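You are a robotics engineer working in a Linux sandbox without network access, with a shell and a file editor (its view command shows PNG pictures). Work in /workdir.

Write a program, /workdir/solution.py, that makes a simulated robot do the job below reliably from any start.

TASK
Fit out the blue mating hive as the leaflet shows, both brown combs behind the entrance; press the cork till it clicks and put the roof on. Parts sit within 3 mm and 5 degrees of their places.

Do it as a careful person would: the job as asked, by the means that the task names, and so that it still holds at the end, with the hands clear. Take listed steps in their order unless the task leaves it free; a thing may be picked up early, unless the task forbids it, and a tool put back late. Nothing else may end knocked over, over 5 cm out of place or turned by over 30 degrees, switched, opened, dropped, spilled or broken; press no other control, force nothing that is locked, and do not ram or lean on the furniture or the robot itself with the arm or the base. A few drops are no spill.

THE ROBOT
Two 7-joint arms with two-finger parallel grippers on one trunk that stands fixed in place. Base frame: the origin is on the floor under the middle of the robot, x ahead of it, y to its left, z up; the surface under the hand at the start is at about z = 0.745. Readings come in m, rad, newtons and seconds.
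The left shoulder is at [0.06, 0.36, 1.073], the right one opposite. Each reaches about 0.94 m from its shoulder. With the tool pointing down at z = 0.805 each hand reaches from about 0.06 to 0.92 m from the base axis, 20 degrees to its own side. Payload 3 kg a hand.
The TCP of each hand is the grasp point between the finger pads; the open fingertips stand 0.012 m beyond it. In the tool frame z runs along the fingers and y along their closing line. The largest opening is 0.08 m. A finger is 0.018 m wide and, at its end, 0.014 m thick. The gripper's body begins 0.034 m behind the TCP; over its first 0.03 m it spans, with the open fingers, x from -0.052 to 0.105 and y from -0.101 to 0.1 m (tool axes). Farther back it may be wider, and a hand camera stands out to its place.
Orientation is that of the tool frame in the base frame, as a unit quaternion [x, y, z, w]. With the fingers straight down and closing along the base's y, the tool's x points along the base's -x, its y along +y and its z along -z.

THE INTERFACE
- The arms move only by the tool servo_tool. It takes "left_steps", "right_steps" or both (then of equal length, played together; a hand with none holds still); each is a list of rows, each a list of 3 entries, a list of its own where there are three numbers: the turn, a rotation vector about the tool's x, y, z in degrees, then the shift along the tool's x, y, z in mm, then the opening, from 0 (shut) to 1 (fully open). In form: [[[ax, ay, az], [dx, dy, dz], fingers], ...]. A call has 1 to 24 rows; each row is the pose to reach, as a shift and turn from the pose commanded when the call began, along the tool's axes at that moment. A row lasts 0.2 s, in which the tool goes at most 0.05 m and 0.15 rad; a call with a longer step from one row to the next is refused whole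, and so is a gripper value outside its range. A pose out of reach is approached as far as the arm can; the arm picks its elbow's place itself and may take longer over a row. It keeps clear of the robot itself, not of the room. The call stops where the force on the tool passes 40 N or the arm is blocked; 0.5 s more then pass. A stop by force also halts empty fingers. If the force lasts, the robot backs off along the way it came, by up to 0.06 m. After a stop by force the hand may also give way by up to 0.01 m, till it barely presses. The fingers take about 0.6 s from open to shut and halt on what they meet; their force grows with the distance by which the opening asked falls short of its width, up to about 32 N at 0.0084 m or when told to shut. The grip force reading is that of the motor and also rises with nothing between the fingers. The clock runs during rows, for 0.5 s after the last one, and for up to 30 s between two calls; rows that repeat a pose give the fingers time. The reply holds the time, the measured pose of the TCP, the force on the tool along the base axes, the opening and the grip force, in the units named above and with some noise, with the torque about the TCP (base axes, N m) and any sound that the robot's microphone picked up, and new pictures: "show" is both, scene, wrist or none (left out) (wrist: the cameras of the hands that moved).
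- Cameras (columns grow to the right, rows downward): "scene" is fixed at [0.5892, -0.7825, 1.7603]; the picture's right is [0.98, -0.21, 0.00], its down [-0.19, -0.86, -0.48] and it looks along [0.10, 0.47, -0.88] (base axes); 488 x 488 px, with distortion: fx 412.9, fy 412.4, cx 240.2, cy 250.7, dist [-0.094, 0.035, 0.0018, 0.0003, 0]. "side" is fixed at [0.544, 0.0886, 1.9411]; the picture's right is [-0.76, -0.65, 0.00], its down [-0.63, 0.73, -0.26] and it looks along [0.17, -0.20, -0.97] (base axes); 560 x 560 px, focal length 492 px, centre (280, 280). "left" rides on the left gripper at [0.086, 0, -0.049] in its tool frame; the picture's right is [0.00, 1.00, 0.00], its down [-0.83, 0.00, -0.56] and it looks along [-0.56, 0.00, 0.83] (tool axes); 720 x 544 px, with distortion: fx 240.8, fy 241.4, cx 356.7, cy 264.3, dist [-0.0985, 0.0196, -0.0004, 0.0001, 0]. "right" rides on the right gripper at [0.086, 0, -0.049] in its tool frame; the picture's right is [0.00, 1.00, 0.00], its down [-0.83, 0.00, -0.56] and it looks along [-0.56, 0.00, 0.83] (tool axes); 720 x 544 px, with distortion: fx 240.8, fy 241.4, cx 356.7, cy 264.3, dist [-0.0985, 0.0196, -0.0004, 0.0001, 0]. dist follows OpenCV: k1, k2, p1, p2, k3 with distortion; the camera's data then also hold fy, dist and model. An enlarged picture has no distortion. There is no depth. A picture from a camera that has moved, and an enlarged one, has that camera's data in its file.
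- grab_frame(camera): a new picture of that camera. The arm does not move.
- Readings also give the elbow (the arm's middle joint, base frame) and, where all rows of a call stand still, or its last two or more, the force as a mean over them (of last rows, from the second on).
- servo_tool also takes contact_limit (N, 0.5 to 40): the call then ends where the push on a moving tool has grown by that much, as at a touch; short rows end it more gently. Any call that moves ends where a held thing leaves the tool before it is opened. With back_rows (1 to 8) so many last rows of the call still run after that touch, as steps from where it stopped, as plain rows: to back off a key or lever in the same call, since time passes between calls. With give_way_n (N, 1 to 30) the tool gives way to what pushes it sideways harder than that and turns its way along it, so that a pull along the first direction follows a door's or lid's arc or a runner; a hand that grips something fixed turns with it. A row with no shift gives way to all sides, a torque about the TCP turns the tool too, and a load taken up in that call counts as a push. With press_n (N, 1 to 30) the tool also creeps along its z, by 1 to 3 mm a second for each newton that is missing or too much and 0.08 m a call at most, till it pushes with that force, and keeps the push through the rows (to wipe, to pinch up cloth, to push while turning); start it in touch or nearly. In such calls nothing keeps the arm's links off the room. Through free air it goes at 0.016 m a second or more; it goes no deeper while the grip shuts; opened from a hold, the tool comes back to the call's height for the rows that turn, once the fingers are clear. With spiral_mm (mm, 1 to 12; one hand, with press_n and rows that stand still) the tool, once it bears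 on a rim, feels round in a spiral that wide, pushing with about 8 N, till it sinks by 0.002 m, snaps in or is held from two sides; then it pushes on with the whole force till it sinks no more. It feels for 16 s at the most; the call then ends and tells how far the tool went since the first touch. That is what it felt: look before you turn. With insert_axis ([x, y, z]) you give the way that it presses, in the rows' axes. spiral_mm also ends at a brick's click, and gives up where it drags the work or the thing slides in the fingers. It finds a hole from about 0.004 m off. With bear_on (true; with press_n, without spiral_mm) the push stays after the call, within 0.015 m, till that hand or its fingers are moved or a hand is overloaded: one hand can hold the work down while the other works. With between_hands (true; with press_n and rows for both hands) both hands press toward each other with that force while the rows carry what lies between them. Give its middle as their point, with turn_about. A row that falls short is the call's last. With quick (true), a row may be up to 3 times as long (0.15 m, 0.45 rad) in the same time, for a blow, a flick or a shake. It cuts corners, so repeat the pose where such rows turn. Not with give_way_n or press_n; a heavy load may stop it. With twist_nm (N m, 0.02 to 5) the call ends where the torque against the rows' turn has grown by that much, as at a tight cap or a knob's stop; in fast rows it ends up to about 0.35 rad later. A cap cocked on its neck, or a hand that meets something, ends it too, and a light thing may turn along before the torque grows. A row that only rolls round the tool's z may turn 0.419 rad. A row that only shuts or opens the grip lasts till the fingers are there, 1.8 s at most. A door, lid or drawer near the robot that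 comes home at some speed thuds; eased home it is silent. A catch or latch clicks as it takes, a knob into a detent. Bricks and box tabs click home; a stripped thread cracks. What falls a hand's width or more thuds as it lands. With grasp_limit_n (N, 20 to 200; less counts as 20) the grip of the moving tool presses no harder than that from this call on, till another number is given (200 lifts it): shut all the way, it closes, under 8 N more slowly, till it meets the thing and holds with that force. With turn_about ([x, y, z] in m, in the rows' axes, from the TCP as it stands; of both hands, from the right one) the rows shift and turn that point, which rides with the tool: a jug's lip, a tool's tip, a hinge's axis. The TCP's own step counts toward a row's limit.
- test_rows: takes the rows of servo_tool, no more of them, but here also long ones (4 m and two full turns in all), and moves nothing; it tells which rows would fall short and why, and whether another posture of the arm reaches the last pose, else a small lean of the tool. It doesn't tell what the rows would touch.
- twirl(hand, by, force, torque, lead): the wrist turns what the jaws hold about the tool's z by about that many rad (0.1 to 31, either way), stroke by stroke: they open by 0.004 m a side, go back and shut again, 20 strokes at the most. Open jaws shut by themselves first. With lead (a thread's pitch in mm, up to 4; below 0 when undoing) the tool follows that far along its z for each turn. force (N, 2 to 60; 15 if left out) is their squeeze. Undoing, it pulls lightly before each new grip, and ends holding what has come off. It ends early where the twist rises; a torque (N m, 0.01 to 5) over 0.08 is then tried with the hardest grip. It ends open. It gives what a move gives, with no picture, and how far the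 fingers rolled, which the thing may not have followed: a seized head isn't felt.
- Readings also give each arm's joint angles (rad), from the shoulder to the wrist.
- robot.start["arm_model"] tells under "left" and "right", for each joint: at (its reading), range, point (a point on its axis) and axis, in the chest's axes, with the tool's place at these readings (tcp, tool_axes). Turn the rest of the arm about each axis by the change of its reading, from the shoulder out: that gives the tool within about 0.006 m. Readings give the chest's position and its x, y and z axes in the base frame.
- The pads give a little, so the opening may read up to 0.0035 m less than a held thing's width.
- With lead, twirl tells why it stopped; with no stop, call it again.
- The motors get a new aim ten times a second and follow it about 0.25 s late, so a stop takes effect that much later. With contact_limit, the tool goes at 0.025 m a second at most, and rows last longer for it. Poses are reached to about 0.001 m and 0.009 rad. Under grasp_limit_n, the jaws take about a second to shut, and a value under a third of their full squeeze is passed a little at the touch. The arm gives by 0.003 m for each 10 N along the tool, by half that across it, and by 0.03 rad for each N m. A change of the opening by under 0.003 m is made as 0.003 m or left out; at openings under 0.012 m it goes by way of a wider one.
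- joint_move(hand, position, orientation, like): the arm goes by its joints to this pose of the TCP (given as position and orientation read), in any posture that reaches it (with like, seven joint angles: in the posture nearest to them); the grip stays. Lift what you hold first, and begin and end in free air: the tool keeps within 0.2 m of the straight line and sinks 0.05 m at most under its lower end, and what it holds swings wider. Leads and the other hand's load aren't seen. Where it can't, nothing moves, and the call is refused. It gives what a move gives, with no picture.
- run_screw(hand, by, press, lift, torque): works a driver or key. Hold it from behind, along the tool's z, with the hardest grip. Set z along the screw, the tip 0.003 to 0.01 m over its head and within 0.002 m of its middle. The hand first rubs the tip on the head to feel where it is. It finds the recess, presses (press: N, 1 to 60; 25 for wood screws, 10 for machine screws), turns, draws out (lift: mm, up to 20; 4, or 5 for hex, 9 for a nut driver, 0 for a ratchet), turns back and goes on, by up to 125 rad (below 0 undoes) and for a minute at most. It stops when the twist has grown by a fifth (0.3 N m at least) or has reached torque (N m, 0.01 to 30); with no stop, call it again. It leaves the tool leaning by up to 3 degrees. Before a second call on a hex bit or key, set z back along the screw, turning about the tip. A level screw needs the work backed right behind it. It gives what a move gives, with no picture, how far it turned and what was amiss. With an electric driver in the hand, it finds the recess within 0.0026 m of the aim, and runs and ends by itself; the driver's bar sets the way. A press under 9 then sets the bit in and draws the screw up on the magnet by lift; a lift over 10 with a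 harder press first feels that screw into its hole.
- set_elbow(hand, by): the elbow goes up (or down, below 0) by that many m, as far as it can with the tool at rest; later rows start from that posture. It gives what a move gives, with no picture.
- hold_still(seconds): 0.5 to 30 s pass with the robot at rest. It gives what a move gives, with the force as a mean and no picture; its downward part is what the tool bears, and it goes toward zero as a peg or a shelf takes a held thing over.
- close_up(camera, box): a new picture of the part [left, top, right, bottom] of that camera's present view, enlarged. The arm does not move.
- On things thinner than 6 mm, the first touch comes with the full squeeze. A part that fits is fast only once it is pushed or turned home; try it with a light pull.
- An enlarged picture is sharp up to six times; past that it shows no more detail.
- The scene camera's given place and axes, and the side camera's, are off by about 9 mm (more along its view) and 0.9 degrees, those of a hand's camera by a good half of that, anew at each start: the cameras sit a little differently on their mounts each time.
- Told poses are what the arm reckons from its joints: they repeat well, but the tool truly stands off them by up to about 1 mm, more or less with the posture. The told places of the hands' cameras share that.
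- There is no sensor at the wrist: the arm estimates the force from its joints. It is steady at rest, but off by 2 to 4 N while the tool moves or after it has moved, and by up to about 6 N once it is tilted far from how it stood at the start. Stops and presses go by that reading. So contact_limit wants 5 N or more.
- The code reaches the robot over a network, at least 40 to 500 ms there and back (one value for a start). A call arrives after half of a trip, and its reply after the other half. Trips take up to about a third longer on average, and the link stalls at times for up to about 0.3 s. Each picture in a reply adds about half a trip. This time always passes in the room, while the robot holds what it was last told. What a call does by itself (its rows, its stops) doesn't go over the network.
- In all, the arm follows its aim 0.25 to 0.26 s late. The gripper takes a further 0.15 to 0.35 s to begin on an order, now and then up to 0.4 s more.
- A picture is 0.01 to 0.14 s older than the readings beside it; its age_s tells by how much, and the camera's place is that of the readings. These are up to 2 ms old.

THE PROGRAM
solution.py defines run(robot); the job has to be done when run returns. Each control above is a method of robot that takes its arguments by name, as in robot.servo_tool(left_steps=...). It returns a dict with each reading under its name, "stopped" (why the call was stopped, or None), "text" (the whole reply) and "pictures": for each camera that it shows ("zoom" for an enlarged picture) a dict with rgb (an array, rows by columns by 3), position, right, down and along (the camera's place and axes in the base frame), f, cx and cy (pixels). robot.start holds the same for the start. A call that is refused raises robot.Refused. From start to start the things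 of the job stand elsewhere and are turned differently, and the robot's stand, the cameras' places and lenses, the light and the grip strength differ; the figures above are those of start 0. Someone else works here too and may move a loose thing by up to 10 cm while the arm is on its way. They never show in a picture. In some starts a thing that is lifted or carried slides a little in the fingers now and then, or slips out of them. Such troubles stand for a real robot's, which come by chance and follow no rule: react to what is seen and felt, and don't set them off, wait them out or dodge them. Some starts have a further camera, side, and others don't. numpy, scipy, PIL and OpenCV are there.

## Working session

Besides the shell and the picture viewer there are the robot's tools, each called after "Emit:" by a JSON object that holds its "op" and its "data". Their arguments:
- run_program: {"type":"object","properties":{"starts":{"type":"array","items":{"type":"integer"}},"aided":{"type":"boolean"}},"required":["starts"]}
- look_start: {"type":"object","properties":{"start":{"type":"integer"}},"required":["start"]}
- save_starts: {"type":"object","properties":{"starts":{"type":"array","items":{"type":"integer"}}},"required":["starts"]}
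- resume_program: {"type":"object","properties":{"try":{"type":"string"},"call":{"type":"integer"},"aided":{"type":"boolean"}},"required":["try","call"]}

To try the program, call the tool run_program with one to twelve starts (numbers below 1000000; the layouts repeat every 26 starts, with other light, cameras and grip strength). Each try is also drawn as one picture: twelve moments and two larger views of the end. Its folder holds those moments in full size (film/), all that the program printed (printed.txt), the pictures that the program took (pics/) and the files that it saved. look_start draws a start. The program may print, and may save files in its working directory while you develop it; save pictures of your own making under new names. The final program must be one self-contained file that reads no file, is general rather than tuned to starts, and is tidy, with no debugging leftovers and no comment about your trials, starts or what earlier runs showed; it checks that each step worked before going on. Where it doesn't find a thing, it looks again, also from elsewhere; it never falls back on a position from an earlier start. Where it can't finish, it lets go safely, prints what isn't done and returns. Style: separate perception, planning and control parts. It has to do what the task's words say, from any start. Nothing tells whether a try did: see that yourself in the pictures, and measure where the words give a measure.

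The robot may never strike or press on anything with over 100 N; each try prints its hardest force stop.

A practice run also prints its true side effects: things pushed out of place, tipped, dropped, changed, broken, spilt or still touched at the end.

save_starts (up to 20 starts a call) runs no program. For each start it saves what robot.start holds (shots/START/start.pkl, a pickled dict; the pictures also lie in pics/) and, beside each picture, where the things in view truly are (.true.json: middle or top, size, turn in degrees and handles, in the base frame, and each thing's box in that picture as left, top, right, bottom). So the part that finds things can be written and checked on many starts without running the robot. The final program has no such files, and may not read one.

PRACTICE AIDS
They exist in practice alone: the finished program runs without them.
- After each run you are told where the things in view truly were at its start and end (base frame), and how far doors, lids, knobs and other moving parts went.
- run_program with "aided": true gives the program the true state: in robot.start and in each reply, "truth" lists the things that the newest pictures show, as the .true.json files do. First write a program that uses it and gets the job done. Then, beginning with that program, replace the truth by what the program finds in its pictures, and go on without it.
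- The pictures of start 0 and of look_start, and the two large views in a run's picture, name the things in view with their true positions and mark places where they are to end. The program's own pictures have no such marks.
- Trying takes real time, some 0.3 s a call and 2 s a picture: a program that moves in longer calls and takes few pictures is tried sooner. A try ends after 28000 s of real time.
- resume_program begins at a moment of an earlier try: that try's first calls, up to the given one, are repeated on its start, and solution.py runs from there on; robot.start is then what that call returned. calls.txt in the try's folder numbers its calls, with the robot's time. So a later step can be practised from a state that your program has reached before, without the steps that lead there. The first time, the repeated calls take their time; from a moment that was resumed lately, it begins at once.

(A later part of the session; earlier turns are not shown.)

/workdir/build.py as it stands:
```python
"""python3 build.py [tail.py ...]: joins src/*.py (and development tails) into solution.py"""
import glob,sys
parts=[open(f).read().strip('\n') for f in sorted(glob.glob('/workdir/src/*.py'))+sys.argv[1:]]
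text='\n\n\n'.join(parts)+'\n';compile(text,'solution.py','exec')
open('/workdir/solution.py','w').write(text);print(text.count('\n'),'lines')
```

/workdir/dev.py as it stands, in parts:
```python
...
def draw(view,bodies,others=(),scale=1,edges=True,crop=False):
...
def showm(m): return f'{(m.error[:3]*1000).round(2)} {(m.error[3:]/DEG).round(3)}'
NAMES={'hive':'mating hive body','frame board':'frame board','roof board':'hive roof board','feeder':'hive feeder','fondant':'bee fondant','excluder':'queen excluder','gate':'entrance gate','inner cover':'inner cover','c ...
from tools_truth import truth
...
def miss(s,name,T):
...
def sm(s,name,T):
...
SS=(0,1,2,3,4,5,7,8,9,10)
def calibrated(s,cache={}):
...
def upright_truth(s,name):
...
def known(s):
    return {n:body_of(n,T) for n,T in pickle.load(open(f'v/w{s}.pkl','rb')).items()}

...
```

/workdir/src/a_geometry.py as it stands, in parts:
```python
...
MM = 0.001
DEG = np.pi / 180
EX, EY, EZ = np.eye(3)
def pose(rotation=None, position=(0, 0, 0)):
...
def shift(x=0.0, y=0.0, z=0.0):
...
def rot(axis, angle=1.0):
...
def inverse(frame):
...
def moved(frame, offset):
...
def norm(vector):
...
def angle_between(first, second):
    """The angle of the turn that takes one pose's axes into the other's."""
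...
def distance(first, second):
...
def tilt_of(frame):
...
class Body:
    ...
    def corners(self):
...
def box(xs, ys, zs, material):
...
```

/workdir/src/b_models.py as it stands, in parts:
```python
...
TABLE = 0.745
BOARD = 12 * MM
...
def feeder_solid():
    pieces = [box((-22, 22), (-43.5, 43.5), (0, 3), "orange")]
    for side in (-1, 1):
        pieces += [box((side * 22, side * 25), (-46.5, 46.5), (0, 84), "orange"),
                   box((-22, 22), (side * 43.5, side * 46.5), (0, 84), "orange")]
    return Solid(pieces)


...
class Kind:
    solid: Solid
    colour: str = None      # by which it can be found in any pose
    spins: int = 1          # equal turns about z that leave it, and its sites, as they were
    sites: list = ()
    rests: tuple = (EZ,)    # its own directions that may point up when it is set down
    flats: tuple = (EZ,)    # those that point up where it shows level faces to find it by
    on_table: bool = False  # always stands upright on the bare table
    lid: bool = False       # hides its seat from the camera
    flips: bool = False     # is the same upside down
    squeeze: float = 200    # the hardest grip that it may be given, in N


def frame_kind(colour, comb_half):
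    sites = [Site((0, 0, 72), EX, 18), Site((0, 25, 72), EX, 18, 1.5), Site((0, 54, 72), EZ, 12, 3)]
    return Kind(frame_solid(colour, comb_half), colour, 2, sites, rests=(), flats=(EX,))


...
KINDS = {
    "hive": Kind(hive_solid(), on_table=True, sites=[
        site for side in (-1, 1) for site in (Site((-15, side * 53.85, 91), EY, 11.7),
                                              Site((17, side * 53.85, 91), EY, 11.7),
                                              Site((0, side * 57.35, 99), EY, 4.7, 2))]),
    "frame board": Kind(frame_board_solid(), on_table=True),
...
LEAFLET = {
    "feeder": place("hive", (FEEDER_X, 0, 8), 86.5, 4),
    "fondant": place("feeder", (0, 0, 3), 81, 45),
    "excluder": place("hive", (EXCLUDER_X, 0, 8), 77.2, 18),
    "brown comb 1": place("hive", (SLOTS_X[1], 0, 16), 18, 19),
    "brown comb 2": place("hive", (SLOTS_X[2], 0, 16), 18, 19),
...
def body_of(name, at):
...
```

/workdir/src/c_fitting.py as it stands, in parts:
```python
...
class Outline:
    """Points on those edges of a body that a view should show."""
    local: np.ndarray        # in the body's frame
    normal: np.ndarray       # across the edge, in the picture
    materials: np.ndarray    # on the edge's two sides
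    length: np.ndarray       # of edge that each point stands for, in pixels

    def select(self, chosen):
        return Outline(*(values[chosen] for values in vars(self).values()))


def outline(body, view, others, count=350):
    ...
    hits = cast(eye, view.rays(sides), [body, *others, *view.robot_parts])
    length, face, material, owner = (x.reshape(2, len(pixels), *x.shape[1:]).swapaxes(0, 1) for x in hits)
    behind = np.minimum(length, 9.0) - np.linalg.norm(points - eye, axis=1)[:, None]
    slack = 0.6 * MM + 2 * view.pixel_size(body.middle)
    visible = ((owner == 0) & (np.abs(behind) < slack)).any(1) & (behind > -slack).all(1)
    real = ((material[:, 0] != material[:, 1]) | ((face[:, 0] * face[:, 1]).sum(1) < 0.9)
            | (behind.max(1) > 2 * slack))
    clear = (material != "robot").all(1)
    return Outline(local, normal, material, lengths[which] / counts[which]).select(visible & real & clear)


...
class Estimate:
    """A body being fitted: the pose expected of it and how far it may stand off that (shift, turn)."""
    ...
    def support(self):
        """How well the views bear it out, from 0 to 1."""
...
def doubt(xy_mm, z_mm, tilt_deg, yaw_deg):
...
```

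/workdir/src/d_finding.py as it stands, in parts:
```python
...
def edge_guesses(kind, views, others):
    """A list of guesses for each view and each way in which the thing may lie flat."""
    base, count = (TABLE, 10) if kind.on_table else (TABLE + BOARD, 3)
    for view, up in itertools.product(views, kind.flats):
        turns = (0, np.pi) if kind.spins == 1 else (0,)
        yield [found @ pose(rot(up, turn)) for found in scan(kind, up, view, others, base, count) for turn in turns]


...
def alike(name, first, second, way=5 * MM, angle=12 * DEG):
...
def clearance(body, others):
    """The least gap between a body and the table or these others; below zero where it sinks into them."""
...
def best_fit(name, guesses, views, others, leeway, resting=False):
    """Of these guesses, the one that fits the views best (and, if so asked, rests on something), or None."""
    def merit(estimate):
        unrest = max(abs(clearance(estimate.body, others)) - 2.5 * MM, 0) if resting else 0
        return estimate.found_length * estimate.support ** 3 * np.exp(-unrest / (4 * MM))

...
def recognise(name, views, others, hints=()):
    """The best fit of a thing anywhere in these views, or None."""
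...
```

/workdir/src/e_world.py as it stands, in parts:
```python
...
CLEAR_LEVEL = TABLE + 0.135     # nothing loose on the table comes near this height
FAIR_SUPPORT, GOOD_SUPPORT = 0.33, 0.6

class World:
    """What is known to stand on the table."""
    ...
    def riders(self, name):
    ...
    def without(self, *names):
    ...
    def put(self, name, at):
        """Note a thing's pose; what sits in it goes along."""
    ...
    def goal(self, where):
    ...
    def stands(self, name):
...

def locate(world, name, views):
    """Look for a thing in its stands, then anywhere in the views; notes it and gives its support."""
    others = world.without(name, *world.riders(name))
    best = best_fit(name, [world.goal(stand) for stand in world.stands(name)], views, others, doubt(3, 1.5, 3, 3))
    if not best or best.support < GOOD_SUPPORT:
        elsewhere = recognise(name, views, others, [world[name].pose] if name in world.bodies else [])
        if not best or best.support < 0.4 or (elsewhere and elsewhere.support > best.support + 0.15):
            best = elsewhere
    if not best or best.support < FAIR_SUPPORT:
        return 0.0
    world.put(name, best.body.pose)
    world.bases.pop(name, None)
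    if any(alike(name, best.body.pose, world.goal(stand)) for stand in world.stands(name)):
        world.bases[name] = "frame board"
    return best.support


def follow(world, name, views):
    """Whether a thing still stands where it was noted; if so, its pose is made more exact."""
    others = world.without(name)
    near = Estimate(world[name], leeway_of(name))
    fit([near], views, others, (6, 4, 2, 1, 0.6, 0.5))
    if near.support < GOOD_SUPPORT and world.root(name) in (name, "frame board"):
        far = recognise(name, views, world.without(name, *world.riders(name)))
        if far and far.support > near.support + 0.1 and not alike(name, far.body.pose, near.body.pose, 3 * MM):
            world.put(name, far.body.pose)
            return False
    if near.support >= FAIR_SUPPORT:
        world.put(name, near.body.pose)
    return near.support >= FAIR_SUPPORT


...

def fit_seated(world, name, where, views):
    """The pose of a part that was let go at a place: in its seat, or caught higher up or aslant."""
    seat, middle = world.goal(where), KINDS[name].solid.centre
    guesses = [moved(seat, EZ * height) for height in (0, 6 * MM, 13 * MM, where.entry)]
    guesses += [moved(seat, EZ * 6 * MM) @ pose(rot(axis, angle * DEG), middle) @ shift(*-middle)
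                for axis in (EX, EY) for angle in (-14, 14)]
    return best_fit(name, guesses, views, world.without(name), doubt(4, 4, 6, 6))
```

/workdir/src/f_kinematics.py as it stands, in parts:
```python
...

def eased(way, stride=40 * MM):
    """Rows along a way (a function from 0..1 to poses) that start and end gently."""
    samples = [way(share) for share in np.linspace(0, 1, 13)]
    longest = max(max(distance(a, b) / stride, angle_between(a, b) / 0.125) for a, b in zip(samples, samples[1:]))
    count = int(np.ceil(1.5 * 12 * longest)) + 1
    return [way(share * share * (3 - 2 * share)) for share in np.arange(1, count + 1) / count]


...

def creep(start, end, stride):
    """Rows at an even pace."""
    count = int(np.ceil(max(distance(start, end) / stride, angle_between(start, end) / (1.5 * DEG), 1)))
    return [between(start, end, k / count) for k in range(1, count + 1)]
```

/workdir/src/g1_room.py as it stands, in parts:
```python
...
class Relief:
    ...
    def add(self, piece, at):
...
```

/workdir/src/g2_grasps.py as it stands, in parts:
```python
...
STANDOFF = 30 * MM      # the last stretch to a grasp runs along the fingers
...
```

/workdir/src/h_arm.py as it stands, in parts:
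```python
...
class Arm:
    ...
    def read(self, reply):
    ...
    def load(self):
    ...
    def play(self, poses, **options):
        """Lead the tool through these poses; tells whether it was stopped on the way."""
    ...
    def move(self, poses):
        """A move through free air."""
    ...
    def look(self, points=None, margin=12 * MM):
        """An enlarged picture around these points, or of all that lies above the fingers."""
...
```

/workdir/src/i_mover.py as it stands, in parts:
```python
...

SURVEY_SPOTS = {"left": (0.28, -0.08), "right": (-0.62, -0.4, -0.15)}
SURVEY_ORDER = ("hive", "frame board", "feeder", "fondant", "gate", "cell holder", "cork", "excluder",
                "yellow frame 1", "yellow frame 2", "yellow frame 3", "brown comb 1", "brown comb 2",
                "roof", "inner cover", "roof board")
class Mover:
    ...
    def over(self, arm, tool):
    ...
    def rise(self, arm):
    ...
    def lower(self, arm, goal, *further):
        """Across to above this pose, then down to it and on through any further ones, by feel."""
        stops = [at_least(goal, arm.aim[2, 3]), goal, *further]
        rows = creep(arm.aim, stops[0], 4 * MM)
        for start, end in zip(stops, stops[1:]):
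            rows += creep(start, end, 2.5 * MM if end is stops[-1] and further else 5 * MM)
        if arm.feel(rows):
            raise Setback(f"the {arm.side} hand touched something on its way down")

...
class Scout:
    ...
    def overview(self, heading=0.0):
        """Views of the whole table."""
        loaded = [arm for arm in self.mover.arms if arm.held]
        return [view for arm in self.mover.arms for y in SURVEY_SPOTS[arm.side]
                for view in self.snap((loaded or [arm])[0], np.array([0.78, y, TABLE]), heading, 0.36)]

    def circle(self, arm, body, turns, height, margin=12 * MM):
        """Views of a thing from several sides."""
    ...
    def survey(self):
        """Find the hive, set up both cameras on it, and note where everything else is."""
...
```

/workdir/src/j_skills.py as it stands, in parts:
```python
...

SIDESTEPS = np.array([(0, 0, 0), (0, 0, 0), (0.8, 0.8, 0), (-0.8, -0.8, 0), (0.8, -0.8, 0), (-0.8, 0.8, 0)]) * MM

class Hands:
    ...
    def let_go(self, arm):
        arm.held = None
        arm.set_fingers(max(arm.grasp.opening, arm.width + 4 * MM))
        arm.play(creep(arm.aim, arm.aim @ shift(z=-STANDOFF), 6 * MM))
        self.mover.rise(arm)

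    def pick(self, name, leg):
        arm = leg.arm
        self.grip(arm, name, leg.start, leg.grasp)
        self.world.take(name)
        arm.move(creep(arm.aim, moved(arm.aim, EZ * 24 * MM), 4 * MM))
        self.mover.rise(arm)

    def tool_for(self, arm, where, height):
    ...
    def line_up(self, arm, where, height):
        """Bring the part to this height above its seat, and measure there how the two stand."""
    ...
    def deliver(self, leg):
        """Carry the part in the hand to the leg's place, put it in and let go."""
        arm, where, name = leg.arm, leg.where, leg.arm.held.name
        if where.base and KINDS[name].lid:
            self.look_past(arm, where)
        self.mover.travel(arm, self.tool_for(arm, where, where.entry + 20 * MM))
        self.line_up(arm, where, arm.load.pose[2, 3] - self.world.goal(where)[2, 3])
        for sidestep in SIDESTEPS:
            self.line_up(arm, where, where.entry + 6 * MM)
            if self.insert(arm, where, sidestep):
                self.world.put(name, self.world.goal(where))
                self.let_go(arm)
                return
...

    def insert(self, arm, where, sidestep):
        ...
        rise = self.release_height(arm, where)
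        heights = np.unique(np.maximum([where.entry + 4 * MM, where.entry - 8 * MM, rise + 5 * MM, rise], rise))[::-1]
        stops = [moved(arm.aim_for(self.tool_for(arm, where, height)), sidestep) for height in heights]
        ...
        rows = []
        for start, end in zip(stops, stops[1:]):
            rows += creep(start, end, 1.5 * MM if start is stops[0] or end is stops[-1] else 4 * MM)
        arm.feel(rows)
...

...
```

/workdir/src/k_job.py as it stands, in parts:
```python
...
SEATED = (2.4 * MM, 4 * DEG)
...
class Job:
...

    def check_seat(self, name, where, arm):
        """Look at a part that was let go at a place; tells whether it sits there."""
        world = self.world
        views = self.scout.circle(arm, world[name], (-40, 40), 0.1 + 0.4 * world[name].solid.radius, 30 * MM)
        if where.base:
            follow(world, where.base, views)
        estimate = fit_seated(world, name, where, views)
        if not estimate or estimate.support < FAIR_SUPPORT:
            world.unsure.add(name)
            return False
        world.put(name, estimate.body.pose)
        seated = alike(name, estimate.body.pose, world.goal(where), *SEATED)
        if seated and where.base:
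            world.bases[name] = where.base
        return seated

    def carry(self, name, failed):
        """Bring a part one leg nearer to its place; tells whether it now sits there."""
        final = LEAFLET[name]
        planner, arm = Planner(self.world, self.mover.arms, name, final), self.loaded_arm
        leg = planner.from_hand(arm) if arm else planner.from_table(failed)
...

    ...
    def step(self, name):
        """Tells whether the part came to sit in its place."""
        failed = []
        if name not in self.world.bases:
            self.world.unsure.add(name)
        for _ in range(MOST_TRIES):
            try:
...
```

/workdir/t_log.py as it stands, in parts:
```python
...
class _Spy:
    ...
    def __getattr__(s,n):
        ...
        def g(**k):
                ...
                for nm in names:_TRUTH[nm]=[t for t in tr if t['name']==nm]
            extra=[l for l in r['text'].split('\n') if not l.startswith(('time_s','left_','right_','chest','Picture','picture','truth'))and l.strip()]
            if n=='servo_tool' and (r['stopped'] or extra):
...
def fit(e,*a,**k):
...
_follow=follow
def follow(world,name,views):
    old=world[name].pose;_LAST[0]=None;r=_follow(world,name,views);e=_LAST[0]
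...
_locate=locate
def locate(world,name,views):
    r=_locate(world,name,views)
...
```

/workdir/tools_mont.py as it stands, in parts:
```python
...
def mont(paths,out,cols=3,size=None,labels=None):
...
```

View /workdir/v/m.png

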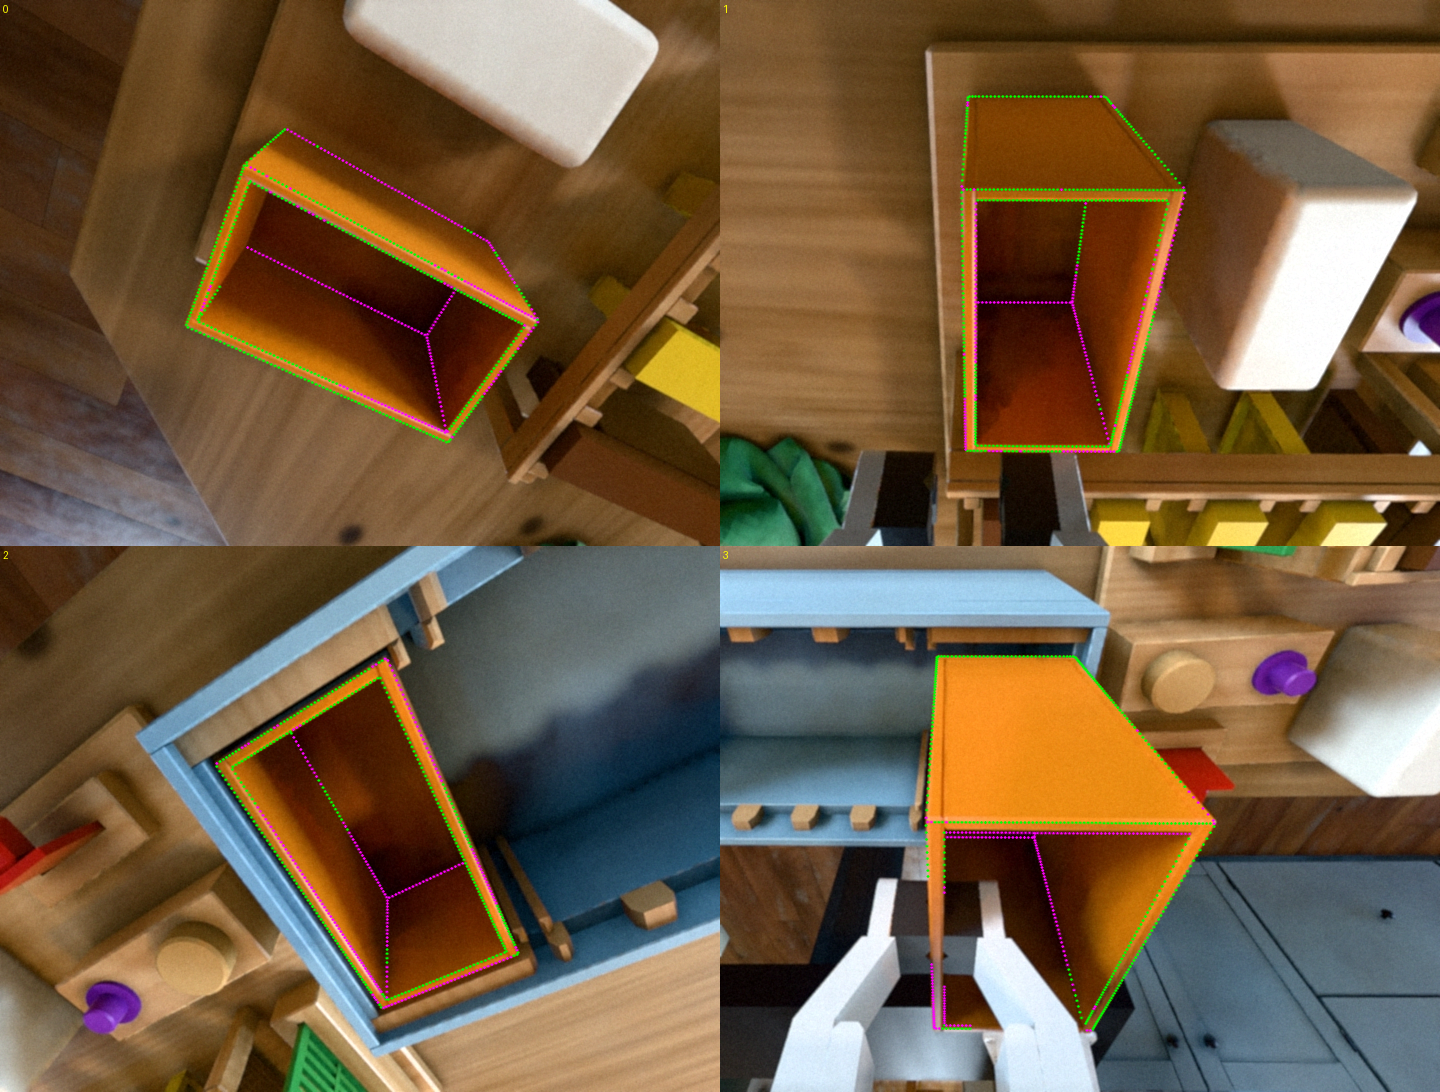

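```bash
cd /workdir && python3 - <<'EOF'
def sub(p,a,b,n=1):
    s=open(p).read();assert s.count(a)>=1,(p,a);open(p,'w').write(s.replace(a,b) if n==0 else s.replace(a,b,n))
sub('src/c_fitting.py','''    return Outline(local, normal, material, lengths[which] / counts[which]).select(visible & real & clear)''',
'''    worth = lengths[which] / counts[which] * np.where(material[:, 0] == material[:, 1], 0.4, 1)
    return Outline(local, normal, material, worth).select(visible & real & clear)''')
sub('src/c_fitting.py','''# of edge that each point stands for, in pixels''','''# of edge that each point stands for, in pixels; less where it may be faint''')
sub('src/b_models.py','''    pieces = [box((-22, 22), (-43.5, 43.5), (0, 3), "orange")]
    for side in (-1, 1):
        pieces += [box((side * 22, side * 25), (-46.5, 46.5), (0, 84), "orange"),
                   box((-22, 22), (side * 43.5, side * 46.5), (0, 84), "orange")]''','''    pieces = [box((-22, 22), (-43.6, 43.6), (0, 3), "orange")]
    for side in (-1, 1):
        pieces += [box((side * 22, side * 25), (-46.4, 46.4), (0, 83.6), "orange"),
                   box((-22, 22), (side * 43.6, side * 46.4), (0, 83.6), "orange")]''')
s=open('src/f_kinematics.py').read();a=s.index('def eased');b=s.index('def creep')
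open('src/f_kinematics.py','w').write(s[:a]+'''def eased(way):
    """Rows along a way (a function from 0..1 to poses) that start and end gently."""
    samples = [way(share) for share in np.linspace(0, 1, 13)]
    strides = 12 * max(max(distance(a, b) / 0.046, angle_between(a, b) / 0.14) for a, b in zip(samples, samples[1:]))
    for count in itertools.count(1):
        speeds = np.minimum(np.minimum(np.arange(1, count + 1), np.arange(count, 0, -1)) / 3, 1)
        if speeds.sum() >= strides:
            return [way(share) for share in np.cumsum(speeds) / speeds.sum()]


def line(start, end):
    return eased(functools.partial(between, start, end))


'''+s[b:])
s=open('src/e_world.py').read();a=s.index('def fit_seated')
open('src/e_world.py','w').write(s[:a]+'''def fit_seated(world, name, where, views):
    """The pose of a part that was let go at a place: in its seat, unless it is plainly higher up or aslant."""
    seat, middle, others = world.goal(where), KINDS[name].solid.centre, world.without(name)
    seated = Estimate(body_of(name, seat), doubt(2, 0.1, 0.1, 2))
    fit([seated], views, others, (3, 2, 1, 0.6, 0.5))
    guesses = [moved(seat, EZ * height) for height in (0, 6 * MM, 13 * MM, where.entry)]
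    guesses += [moved(seat, EZ * 6 * MM) @ pose(rot(axis, angle * DEG), middle) @ shift(*-middle)
                for axis in (EX, EY) for angle in (-14, 14)]
    caught = best_fit(name, guesses, views, others, doubt(4, 4, 6, 6))
    return caught if caught and caught.support > seated.support + 0.1 else seated
''')
sub('src/e_world.py','near.body.pose, 3 * MM):','near.body.pose, 8 * MM):')
sub('src/j_skills.py','''        arm.play(creep(arm.aim, arm.aim @ shift(z=-STANDOFF), 6 * MM))
        self.mover.rise(arm)
''','''        back = arm.aim @ shift(z=-STANDOFF)
        arm.move(creep(arm.aim, back, 8 * MM) + line(back, self.mover.over(arm, moved(back, EZ * 45 * MM))))
''')
sub('src/j_skills.py','''        arm.move(creep(arm.aim, moved(arm.aim, EZ * 24 * MM), 4 * MM))
        self.mover.rise(arm)
''','''        loose = moved(arm.aim, EZ * 20 * MM)
        arm.move(creep(arm.aim, loose, 5 * MM) + line(loose, self.mover.over(arm, loose)))
''')
sub('src/j_skills.py','''        self.line_up(arm, where, arm.load.pose[2, 3] - self.world.goal(where)[2, 3])
''','''        clear = HIVE_TOP + 12 * MM - body_of(name, self.world.goal(where)).corners[:, 2].min()
        if clear > where.entry + 25 * MM:
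            self.line_up(arm, where, clear)
''')
sub('src/j_skills.py','''SIDESTEPS =''','''HIVE_TOP = TABLE + KINDS["hive"].solid.high[2]
SIDESTEPS =''')
sub('src/j_skills.py','''1.5 * MM if start is stops[0] or end is stops[-1] else 4 * MM''','''1.5 * MM if start is stops[0] or end is stops[-1] else 5 * MM''')
sub('src/j_skills.py','''where.entry - 8 * MM, rise + 5 * MM''','''where.entry - 6 * MM, rise + 4 * MM''')
sub('src/i_mover.py','''2.5 * MM if end is stops[-1] and further else 5 * MM''','''3.5 * MM if end is stops[-1] and further else 5 * MM''')
s=open('src/k_job.py').read();a=s.index('    def check_seat');b=s.index('    def carry')
open('src/k_job.py','w').write(s[:a]+'''    def check_seat(self, name, where, arm):
        """Look at a part that was let go at a place, in doubt also from two sides; tells whether it sits there."""
        world, body = self.world, self.world[name]
        views = [arm.look(body.corners, 30 * MM)]
        for least_support in (0.5, FAIR_SUPPORT):
            if where.base:
                follow(world, where.base, views)
            estimate = fit_seated(world, name, where, views)
            seated = estimate.support > least_support and alike(name, estimate.body.pose, world.goal(where), *SEATED)
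            if seated or len(views) > 1:
                break
            views += self.scout.circle(arm, body, (-45, 45), 0.1 + 0.4 * body.solid.radius, 30 * MM)
        world.put(name, estimate.body.pose)
        if seated and where.base:
            world.bases[name] = where.base
        if not seated and estimate.support < GOOD_SUPPORT:
            world.unsure.add(name)
        return seated

'''+s[b:])
sub('src/k_job.py','''        if name not in self.world.bases:
            self.world.unsure.add(name)
''','''        if name in self.world.bodies and name not in self.world.bases and tilt_of(self.world[name].pose) > 15 * DEG:
            self.world.unsure.add(name)
''')
sub('t_log.py',"if not l.startswith(('time_s',","if 'joints allow' not in l and not l.startswith(('time_s',")
EOF
cat > t6.py <<'EOF'
from dev import *
import sys
for s in (map(int,sys.argv[1:]) if sys.argv[1:] else SS):
    V,ms,hive=calibrated(s);w=World();w.put('hive',hive.pose);out=[];vs=[V[i] for i in(0,1,5,6)]
    for name in SURVEY_ORDER[1:]:
        t=time.time();st=best_fit(name,[w.goal(x) for x in w.stands(name)],vs,w.without(name),doubt(3,1.5,3,3));r=locate(w,name,vs)
        if not r: out.append(name+' none');continue
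        T=w[name].pose
        if name[:3] in('yel','bro'): rel=(inverse(w['frame board'].pose)@T)[:3,3]*1000
        out.append(f'{name[:4]} {r:.2f}'+(f'[{st.support:.2f}]' if st and abs(st.support-r)>.005 else '')+(sm(s,name,T) if name[:3] not in('yel','bro','exc') else f'({norm(miss(s,name,T)[0]):.0f})')+(f'@{rel[0]:.0f},{rel[1]:.0f},{rel[2]:.0f}' if name[:3] in('yel','bro') else '')+(f'{time.time()-t:.0f}s' if time.time()-t>3 else ''))
    print(s,*out,sep='; ',flush=True)
    pickle.dump({b.name:b.pose for b in w.without()},open(f'v/w{s}.pkl','wb'))
EOF
export OMP_NUM_THREADS=1 OPENBLAS_NUM_THREADS=1; (python3 t6.py 0 1 2 3 4 > v/a.txt &  python3 t6.py 5 7 8 9 10 > v/b.txt; wait); cat v/a.txt v/b.txt
```

```text
0; fram 0.58(-1.2,0.7,-0.1|0,0)4s; feeder none; fond 0.66(-0.8,-0.3,0.1|0,1)4s; gate 0.70[0.03](-1.3,-1.6,0.1|0,-1); cell 0.69[0.00](-1.4,-0.3,2.8|6,2); cork 0.70(-0.8,0.9,-0.8|0,1); excl 0.56(2); yell 0.66(1)@67,66,21; yell 0.58(1)@-19,65,213s; yell 0.70(1)@24,65,21; brow 0.87(0)@111,66,20; brow 0.75(1)@-61,65,20; roof 0.60(-136.1,-2.1,-3.7|-0,3); inne 0.41(-117.7,15.9,3.3|180,5); roof 0.67(46.6,35.3,-0.0|90,0)
1; fram 0.59(-1.3,-1.1,-0.1|-1,0)4s; feed 0.92(-1.4,-0.7,-0.3|-0,1); fond 0.62(-1.5,-4.8,-1.4|-0,9)5s; gate 0.77(-0.7,-0.1,1.1|-0,-1); cell 0.84[0.00](-1.8,-0.6,1.8|5,-1); cork 0.73(-0.6,-0.6,-0.2|-1,0); excl 0.89(1); yell 0.56(2)@23,64,213s; yell 0.62(3)@67,65,21; yell 0.55(2)@-19,65,214s; brow 0.79(2)@-63,65,21; brow 0.85(2)@110,66,21; roof 0.89(-0.2,-1.9,-0.1|0,1); inne 0.81(-0.0,-2.1,0.3|0,1); roof 0.79(0.3,-3.2,-0.2|-0,0)
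2; fram 0.60(0.5,0.8,-0.1|-0,0)4s; feed 0.73(1.2,0.6,-0.9|0,1); fond 0.68(0.6,-0.1,-0.6|0,3)4s; gate 0.87[0.06](0.3,0.6,-0.5|2,-1); cell 0.71[0.00](0.5,0.7,1.8|6,-2); cork 0.75(0.7,0.8,-1.0|-0,1); excl 0.61(1); yell 0.65(1)@71,66,21; yell 0.68(2)@22,65,21; yell 0.60(1)@-19,65,213s; brow 0.81(2)@110,66,21; brow 0.78(1)@-62,65,20; roof 0.82(-2.8,-0.2,0.3|-1,-0); inne 0.87(-1.4,-1.2,-0.5|-0,0); roof 0.68(-1.5,-0.7,-0.1|0,0)
3; fram 0.60(-1.2,1.4,-0.0|-0,0)4s; feed 0.81(-0.4,1.5,0.0|-0,1); fond 0.51(-0.3,1.3,-0.4|-0,1)4s; gate 0.76[0.02](-0.4,1.2,0.7|-0,-1); cell 0.76[0.00](-0.9,1.9,2.7|7,2); cork 0.83(0.2,1.7,-0.6|-0,1); excl 0.89(1); yell 0.69(1)@69,66,20; yell 0.62(1)@24,65,20; yell 0.61(2)@-20,65,20; brow 0.88(1)@110,67,20; brow 0.85(1)@-61,65,20; roof 0.94(-1.3,0.6,0.6|0,1); inne 0.87(-1.2,0.0,-0.7|1,0); roof 0.82(-1.8,-0.6,-0.1|0,0)
4; fram 0.56(0.7,-0.6,-0.0|-1,0)4s; feed 0.57(1.0,-0.7,-1.4|0,0)3s; fond 0.61(0.8,-0.4,0.5|-0,2)5s; gate 0.74[0.11](1.5,0.4,-0.2|-0,-0); cell 0.76(1.1,-0.0,1.6|-1,0); cork 0.67(0.7,-0.2,-1.0|-0,0); excl 0.57(2); yell 0.58(3)@70,66,214s; yell 0.58(1)@24,66,213s; yell 0.56(1)@-20,65,213s; brow 0.73(1)@-63,64,21; brow 0.74(1)@110,66,21; roof 0.84(0.7,1.8,-0.5|0,-0); inne 0.86(0.3,0.2,-0.1|0,1); roof 0.78(0.4,2.0,-0.1|0,0)
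5; fram 0.62(-0.1,-1.7,-0.1|0,0)4s; feed 0.76(0.9,-1.4,-0.2|0,0)3s; fond 0.59(0.7,-1.1,-0.6|1,1)5s; gate 0.77[0.01](0.3,-1.4,-1.0|0,0); cell 0.75(0.2,-0.9,0.8|0,0); cork 0.75(1.0,-1.0,-0.7|0,1); excl 0.85(2); yell 0.71(3)@70,66,20; yell 0.67(2)@25,65,20; yell 0.62(2)@-20,65,20; brow 0.91(1)@-63,65,20; brow 0.86(1)@110,66,20; roof 0.96(1.2,0.1,-0.4|-0,1); inne 0.92(1.0,0.0,-1.1|-0,-0); roof 0.64(-0.2,-0.8,-0.2|-0,0)
7; fram 0.57(-2.1,-1.0,-0.0|-0,0)4s; feed 0.74(-2.2,0.0,-0.2|-1,1)3s; fond 0.43(-1.1,-1.1,0.7|-1,2)5s; gate 0.64(-0.6,0.6,1.0|-1,-2); cell 0.43[0.00](7.5,-4.6,-1.9|-3,40); cork 0.72(-0.6,0.3,-0.3|-0,0); excl 0.79(1); yell 0.61(3)@23,65,21; yell 0.69(2)@67,66,21; yell 0.57(2)@-20,64,214s; brow 0.82(2)@109,65,22; brow 0.78(2)@-61,64,21; roof 0.88(0.3,0.1,-0.6|0,1); inne 0.84(-0.6,0.1,-0.1|0,0); roof 0.56(-113.8,-1.0,-0.0|0,0)
8; fram 0.50(-0.0,0.5,-0.0|-1,0)4s; feed 0.62(-0.4,1.2,0.1|-1,0); fond 0.61(-1.9,1.0,-0.3|-0,1)4s; gate 0.60[0.01](0.3,1.9,1.0|-0,-0); cell 0.85[0.00](-1.0,-0.9,4.9|-4,1); cork 0.61(1.4,1.8,-0.4|-1,1); excl 0.67(2); yell 0.61(1)@-19,64,21; yell 0.65(3)@23,63,21; yell 0.73(3)@67,63,21; brow 0.73(1)@-62,64,21; brow 0.71(2)@109,65,21; roof 0.86(-0.7,-0.4,0.1|-0,1); inne 0.88(-0.9,-0.5,-1.0|-0,0); roof 0.59(-114.4,-1.3,-0.1|-0,0)
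9; fram 0.62(-1.1,0.2,-0.1|-0,0)4s; feed 0.88(-0.3,-1.0,0.3|-0,0); fond 0.59(-0.8,0.5,-0.5|-0,179)4s; gate 0.66[0.05](-1.1,0.2,0.3|0,-0); cell 0.74(-0.6,-0.5,1.3|-0,0); cork 0.75(-0.6,0.1,-0.9|-0,1); excl 0.63(1); yell 0.67(1)@-19,65,20; yell 0.67(1)@67,66,20; yell 0.70(1)@24,65,20; brow 0.88(1)@110,66,20; brow 0.83(0)@-62,65,20; roof 0.92(-0.6,0.2,0.1|-1,1); inne 0.82(0.5,-1.7,0.0|0,2); roof 0.62(-0.8,-1.1,-0.1|-1,0)
10; fram 0.57(0.1,-2.6,0.0|-0,0)4s; feed 0.75(0.4,-2.4,1.8|0,0)3s; fond 0.63(0.9,-3.1,0.2|1,2)5s; gate 0.67(-0.8,-2.7,0.6|0,-2); cell 0.74[0.58](2.4,-1.4,3.8|5,24); cork 0.75(-0.5,-1.9,-0.8|-0,0); excl 0.70[0.51](6); yell 0.67(2)@66,66,21; yell 0.61(2)@-20,65,21; yell 0.70(2)@23,65,21; brow 0.84(2)@-63,65,21; brow 0.82(3)@110,67,21; roof 0.85(2.2,0.7,-1.4|0,0); inne 0.87(1.8,-0.1,-0.4|0,-1); roof 0.71(3.1,-0.3,-0.1|0,0)
```

```bash
cd /workdir && cat > s2.py <<'EOF'
from dev import *
ims=[]
for s in (0,7,8):
    V,ms,hive=calibrated(s);K=known(s)
    B=[K[n] for n in('roof','inner cover','roof board')]
    ims+=[draw(V[i],B,[hive]) for i in(5,6)]
    for n in ('roof','inner cover','roof board'):
        for T in upright_truth(s,n):
            oth=[hive]+[body_of(m,upright_truth(s,m)[0]) for m in('roof','inner cover') if m!=n and upright_truth(s,m)]
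            e=best_fit(n,[T],[V[5],V[6]],oth,doubt(5,2,2,2));print(s,n,f'{e.support:.2f}',e.found_length,sm(s,n,e.body.pose))
mont(ims,'v/m.png',2)
EOF
python3 s2.py
```

```text
0 roof 0.94 2435.4986273968834 (1.1,-0.1,-0.7|-0,1)
0 inner cover 0.90 1371.8379119435908 (0.4,-1.0,-0.3|0,0)
0 roof board 0.85 786.4496300625341 (0.5,-1.3,-1.2|-0,0)
7 roof 0.89 2125.7751463686054 (0.1,0.2,-0.2|0,1)
7 roof board 0.52 751.0293738288382 (-1.0,-0.9,-1.5|0,1)
8 roof 0.88 2232.316021095082 (-0.3,-0.5,-0.3|0,1)
8 inner cover 0.88 1490.702709946336 (-0.9,-0.5,-0.9|-0,0)
8 roof board 0.68 557.0885449843997 (1.0,-0.7,-1.2|-0,0)
```

View /workdir/v/m.png

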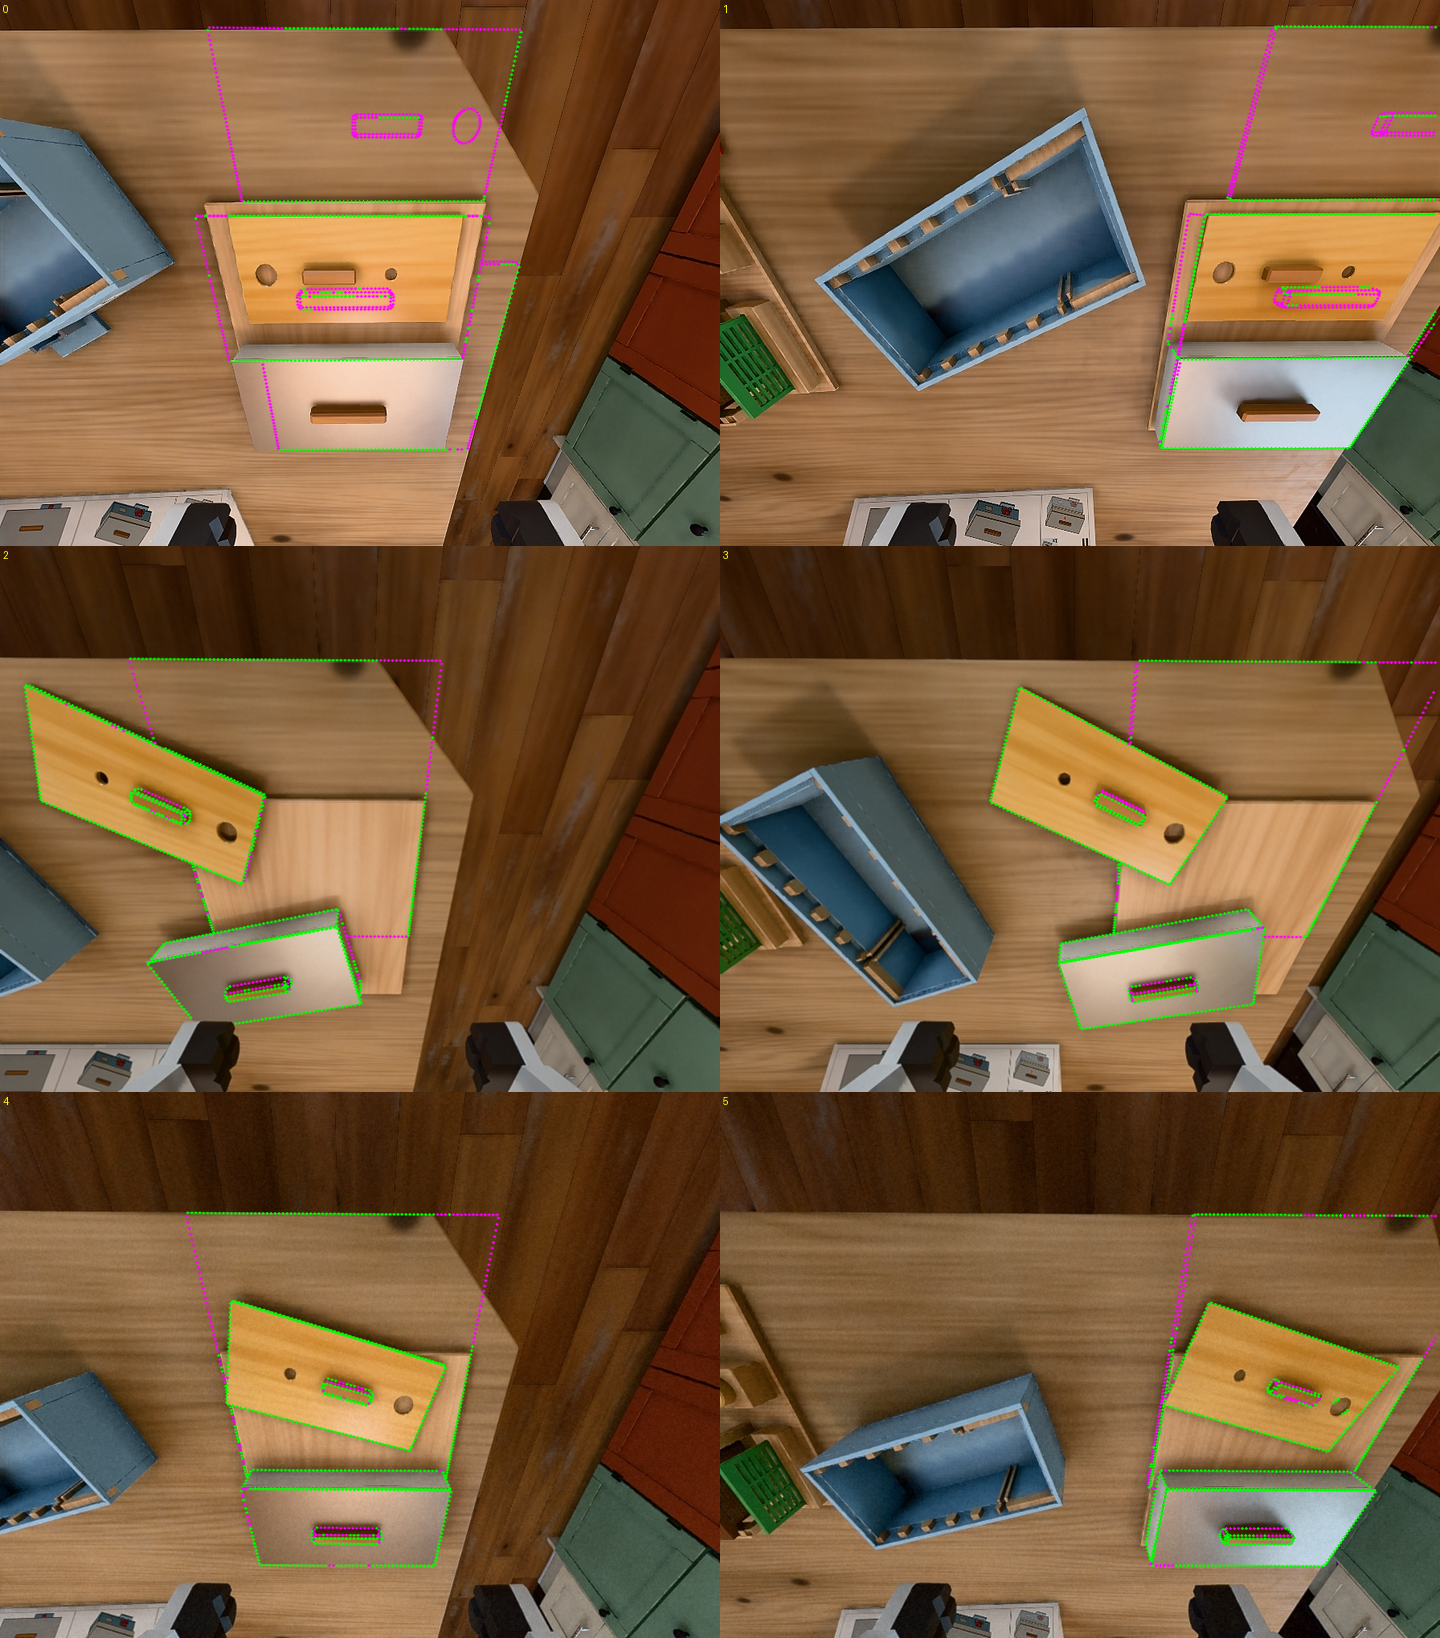

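```bash
cd /workdir && cat > ed.py <<'EOF'
def sub(p,a,b,n=1):
    p=p if '/' in p or p.startswith(('t_','dev')) else __import__('glob').glob(f'/workdir/src/{p}_*.py')[0]
    s=open(p).read();assert s.count(a)>=1,(p,a);open(p,'w').write(s.replace(a,b) if n==0 else s.replace(a,b,n))
def cut(p,a,b,new):
    p=p if '/' in p or p.startswith(('t_','dev')) else __import__('glob').glob(f'/workdir/src/{p}_*.py')[0]
    s=open(p).read();i=s.index(a);j=s.index(b,i+1) if b else len(s);open(p,'w').write(s[:i]+new+s[j:])
EOF
python3 - <<'EOF'
from ed import *
sub('d','''        unrest = max(abs(clearance(estimate.body, others)) - 2.5 * MM, 0) if resting else 0
''','''        gap = clearance(estimate.body, others) if resting else 0
        unrest = max(max(-gap, gap - BOARD * KINDS[name].lid) - 2.5 * MM, 0)
''')
sub('d','(TABLE + BOARD, 3)','(TABLE + BOARD, 5 if kind.lid else 3)')
cut('e','def locate','def follow','''def locate(world, name, views):
    """Look for a thing in its stands, then anywhere in the views; notes it and gives its support."""
    others, stands = world.without(name, *world.riders(name)), [world.goal(stand) for stand in world.stands(name)]
    best = best_fit(name, stands, views, others, doubt(3, 1.5, 3, 3))
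    if not best or best.support < GOOD_SUPPORT:
        found = recognise(name, views, others, [world[name].pose] if name in world.bodies else [])
        if not best or best.support < FAIR_SUPPORT or (found and found.support > best.support + 0.1 and not alike(
                name, found.body.pose, best.body.pose, 10 * MM, 30 * DEG)):
            best = found
    if not best or best.support < KINDS[name].least_support:
        return 0.0
    world.put(name, best.body.pose)
    world.bases.pop(name, None)
    if any(alike(name, best.body.pose, stand, 8 * MM) for stand in stands):
        world.bases[name] = "frame board"
    return best.support


''')
sub('e','FAIR_SUPPORT, GOOD_SUPPORT = 0.33, 0.6','FAIR_SUPPORT, GOOD_SUPPORT = 0.38, 0.62')
sub('b','''    squeeze: float = 200    # the hardest grip that it may be given, in N
''','''    squeeze: float = 200    # the hardest grip that it may be given, in N

    @property
    def least_support(self):
        """How well pictures have to bear it out; the plain outline of a lid is easily met by chance."""
        return 0.62 if self.lid else 0.38
''')
sub('i','''SURVEY_SPOTS = {"left": (0.28, -0.08), "right": (-0.62, -0.4, -0.15)}''','''SURVEY_SPOTS = {"left": ((0.85, 0.28), (0.74, 0.05)), "right": ((0.74, -0.15), (0.85, -0.4), (0.74, -0.6))}''')
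sub('i','''for y in SURVEY_SPOTS[arm.side]''','''for spot in SURVEY_SPOTS[arm.side]''')
sub('i','''np.array([0.78, y, TABLE])''','''np.r_[spot, TABLE]''')
open('t_all.py','w').write('''MOST_TRIES=3
def _all(self):
    self.scout.survey()
    for name in LEAFLET:
        if self.step(name): self.done.append(name)
        elif self.loaded_arm: break
        else: self.world.unsure.discard(name)
Job.run=_all
''')
EOF
python3 build.py t_all.py t_log.py; python3 t6.py 0
```

```text
2162 lines
0; fram 0.58(-1.2,0.7,-0.1|0,0)4s; feeder none; fond 0.66(-0.8,-0.3,0.1|0,1)5s; gate 0.70[0.03](-1.3,-1.6,0.1|0,-1); cell 0.69[0.00](-1.4,-0.3,2.8|6,2); cork 0.70(-0.8,0.9,-0.8|0,1); excl 0.56(2); yell 0.66(1)@67,66,21; yell 0.58(1)@-19,65,214s; yell 0.70(1)@24,65,21; brow 0.87(0)@111,66,20; brow 0.75(1)@-61,65,20; roof 0.92(1.0,-0.1,-0.4|-0,1); inne 0.90(0.4,-1.0,-0.4|0,0)3s; roof 0.75(0.4,-1.9,-0.2|-0,0)
```

Emit:
{"op": "run_program", "data": {"starts": [12], "aided": true}}

```text
start 12: the program ran to its end; ended at 605 s after 199 calls; force stops 0; side effects: hive excluder is still touched; picture: runs/011_start12/film.png
truly, at the start (base frame, m): mating hive body middle [0.698, -0.155, 0.795], turned -91.0 degrees; yellow foundation frame middle [0.833, -0.424, 0.804], turned -88.0 degrees; brown comb frame middle [0.838, -0.553, 0.804], turned -88.0 degrees; brown comb frame middle [0.832, -0.381, 0.804], turned -88.0 degrees; yellow foundation frame middle [0.835, -0.467, 0.804], turned -88.0 degrees; yellow foundation frame middle [0.837, -0.51, 0.804], turned -88.0 degrees; queen excluder middle [0.83, -0.328, 0.799], turned -88.0 degrees; hive feeder middle [0.701, -0.548, 0.799], turned -88.0 degrees; bee fondant middle [0.698, -0.468, 0.79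], turned -88.0 degrees; entrance gate middle [0.649, -0.367, 0.782], turned -88.0 degrees; inner cover middle [0.709, 0.182, 0.767], turned 79.0 degrees; queen cell holder middle [0.722, -0.392, 0.784], turned -88.0 degrees; hive roof middle [0.925, 0.226, 0.788], turned 100.0 degrees; feed hole cork middle [0.72, -0.337, 0.794], turned -88.0 degrees
truly, at the end (base frame, m): mating hive body middle [0.706, -0.158, 0.795], turned -89.0 degrees; yellow foundation frame middle [0.833, -0.424, 0.804], turned -88.0 degrees; brown comb frame middle [0.838, -0.553, 0.804], turned -88.0 degrees; brown comb frame middle [0.832, -0.381, 0.804], turned -88.0 degrees; yellow foundation frame middle [0.835, -0.467, 0.804], turned -88.0 degrees; yellow foundation frame middle [0.837, -0.51, 0.804], turned -88.0 degrees; queen excluder middle [0.382, -0.559, 1.032], turned -90.0 degrees; hive feeder middle [0.719, -0.243, 0.795], turned -89.0 degrees; bee fondant middle [0.717, -0.247, 0.79], turned -88.0 degrees; entrance gate middle [0.649, -0.367, 0.782], turned -88.0 degrees; inner cover middle [0.709, 0.182, 0.767], turned 79.0 degrees; queen cell holder middle [0.722, -0.392, 0.784], turned -88.0 degrees; hive roof middle [0.925, 0.226, 0.788], turned 100.0 degrees; feed hole cork middle [0.72, -0.337, 0.794], turned -88.0 degrees
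e 0.89/5374 [ 0.3  0.2 -0. ] [-0.  -0.   0.1]  true[-0.5  0.5  0.3] tilt 0/0
[177 921s]    reply stopped in row 9 (right hand): the force on the tool changed by as much as was asked; the commanded pose now lies on the row's line, as far along as the tool got stopped in row 9 (right hand): the force on the tool changed by as much as was asked; the commanded pose now lies on the row's line, as far along as the tool got F [ 0.6  0.4 -0.2] z 904.9
[178 924s] insert -> False above seat [-0.1  0.6 82.7] [-0.  -0.1 -0.2] F [ 0.9  1.2 -1.5]
[180 930s] load excluder 0.45/534 [ 0.5  0.  -0.1] [-0.   0.6 -0. ]  true[-0.5 -0.1  3. ] tilt 3/5
[180 930s] follow hive True 0.87/5423 [ 0.  -0.1  0.2] [ 0. -0.  0.]  true[-0.6  0.5  0.5] tilt 0/0
[182 943s]    reply stopped in row 15 (right hand): the force on the tool changed by as much as was asked; the commanded pose now lies on the row's line, as far along as the tool got stopped in row 15 (right hand): the force on the tool changed by as much as was asked; the commanded pose now lies on the row's line, as far along as the tool got F [ 2.1 -0.2 -1.7] z 880.4
[183 949s] insert -> False above seat [-1.1  0.6 83.6] [0.1 0.1 0.1] F [ 2.2 -0.1 -1.2]
excluder: the excluder did not go in
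[184 952s] from_hand -> r c=3.8 w=4 tcp=[0, -8, 80] lean=20 hd=1 to hive lean=19 hd=1
[187 962s] load excluder 0.54/634 [21.1  0.  -8.2] [ 0. 18.  0.]  true[-9.6 -0.5  0.9] tilt 18/4
[187 962s] follow hive True 0.87/5186 [ 0.2  0.8 -0.1] [-0.   0.   0.2]  true[-0.7  0.2  0.5] tilt 0/0
[189 974s] load excluder 0.62/456 [-8.2  0.2  9.6] [-0.2 -7.8  0.2]  true[-3.1  0.2 -4.4] tilt 8/22
[189 975s] follow hive True 0.75/4162 [-0.  -0.5 -0.3] [-0.1  0.1  0.1]  true[-1.2  0.1  0.1] tilt 0/0
excluder: the right arm did not get there: out of reach
[191 986s] from_hand -> r c=3.5 w=4 tcp=[0, -11, 85] lean=29 hd=1 to hive lean=30 hd=1
[194 995s] load excluder 0.43/536 [-0.5 -0.3  0.3] [ 0.2  0.3 -0.3]  true[-2.7 -0.3 -4.2] tilt 3/14
[194 995s] follow hive True 0.88/5259 [-0.2  0.1  0.1] [ 0.1 -0.  -0.2]  true[-1.2  0.3  0.2] tilt 0/0
[196 1003s] load excluder 0.55/623 [ 21.    0.2 -11.5] [-0.1 17.7  0.2]  true[-14.3  -0.1  -6.5] tilt 18/15
[196 1003s] follow hive True 0.87/5385 [ 0.2 -0.   0. ] [ 0. -0.  0.]  true[-1.2  0.1  0.2] tilt 0/0
excluder: the right arm did not get there: out of reach
Not done: fondant, excluder, brown comb 1, brown comb 2, yellow frame 1, yellow frame 2, yellow frame 3, gate, inner cover, cell holder, cork, roof
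[199 1024s] end
```

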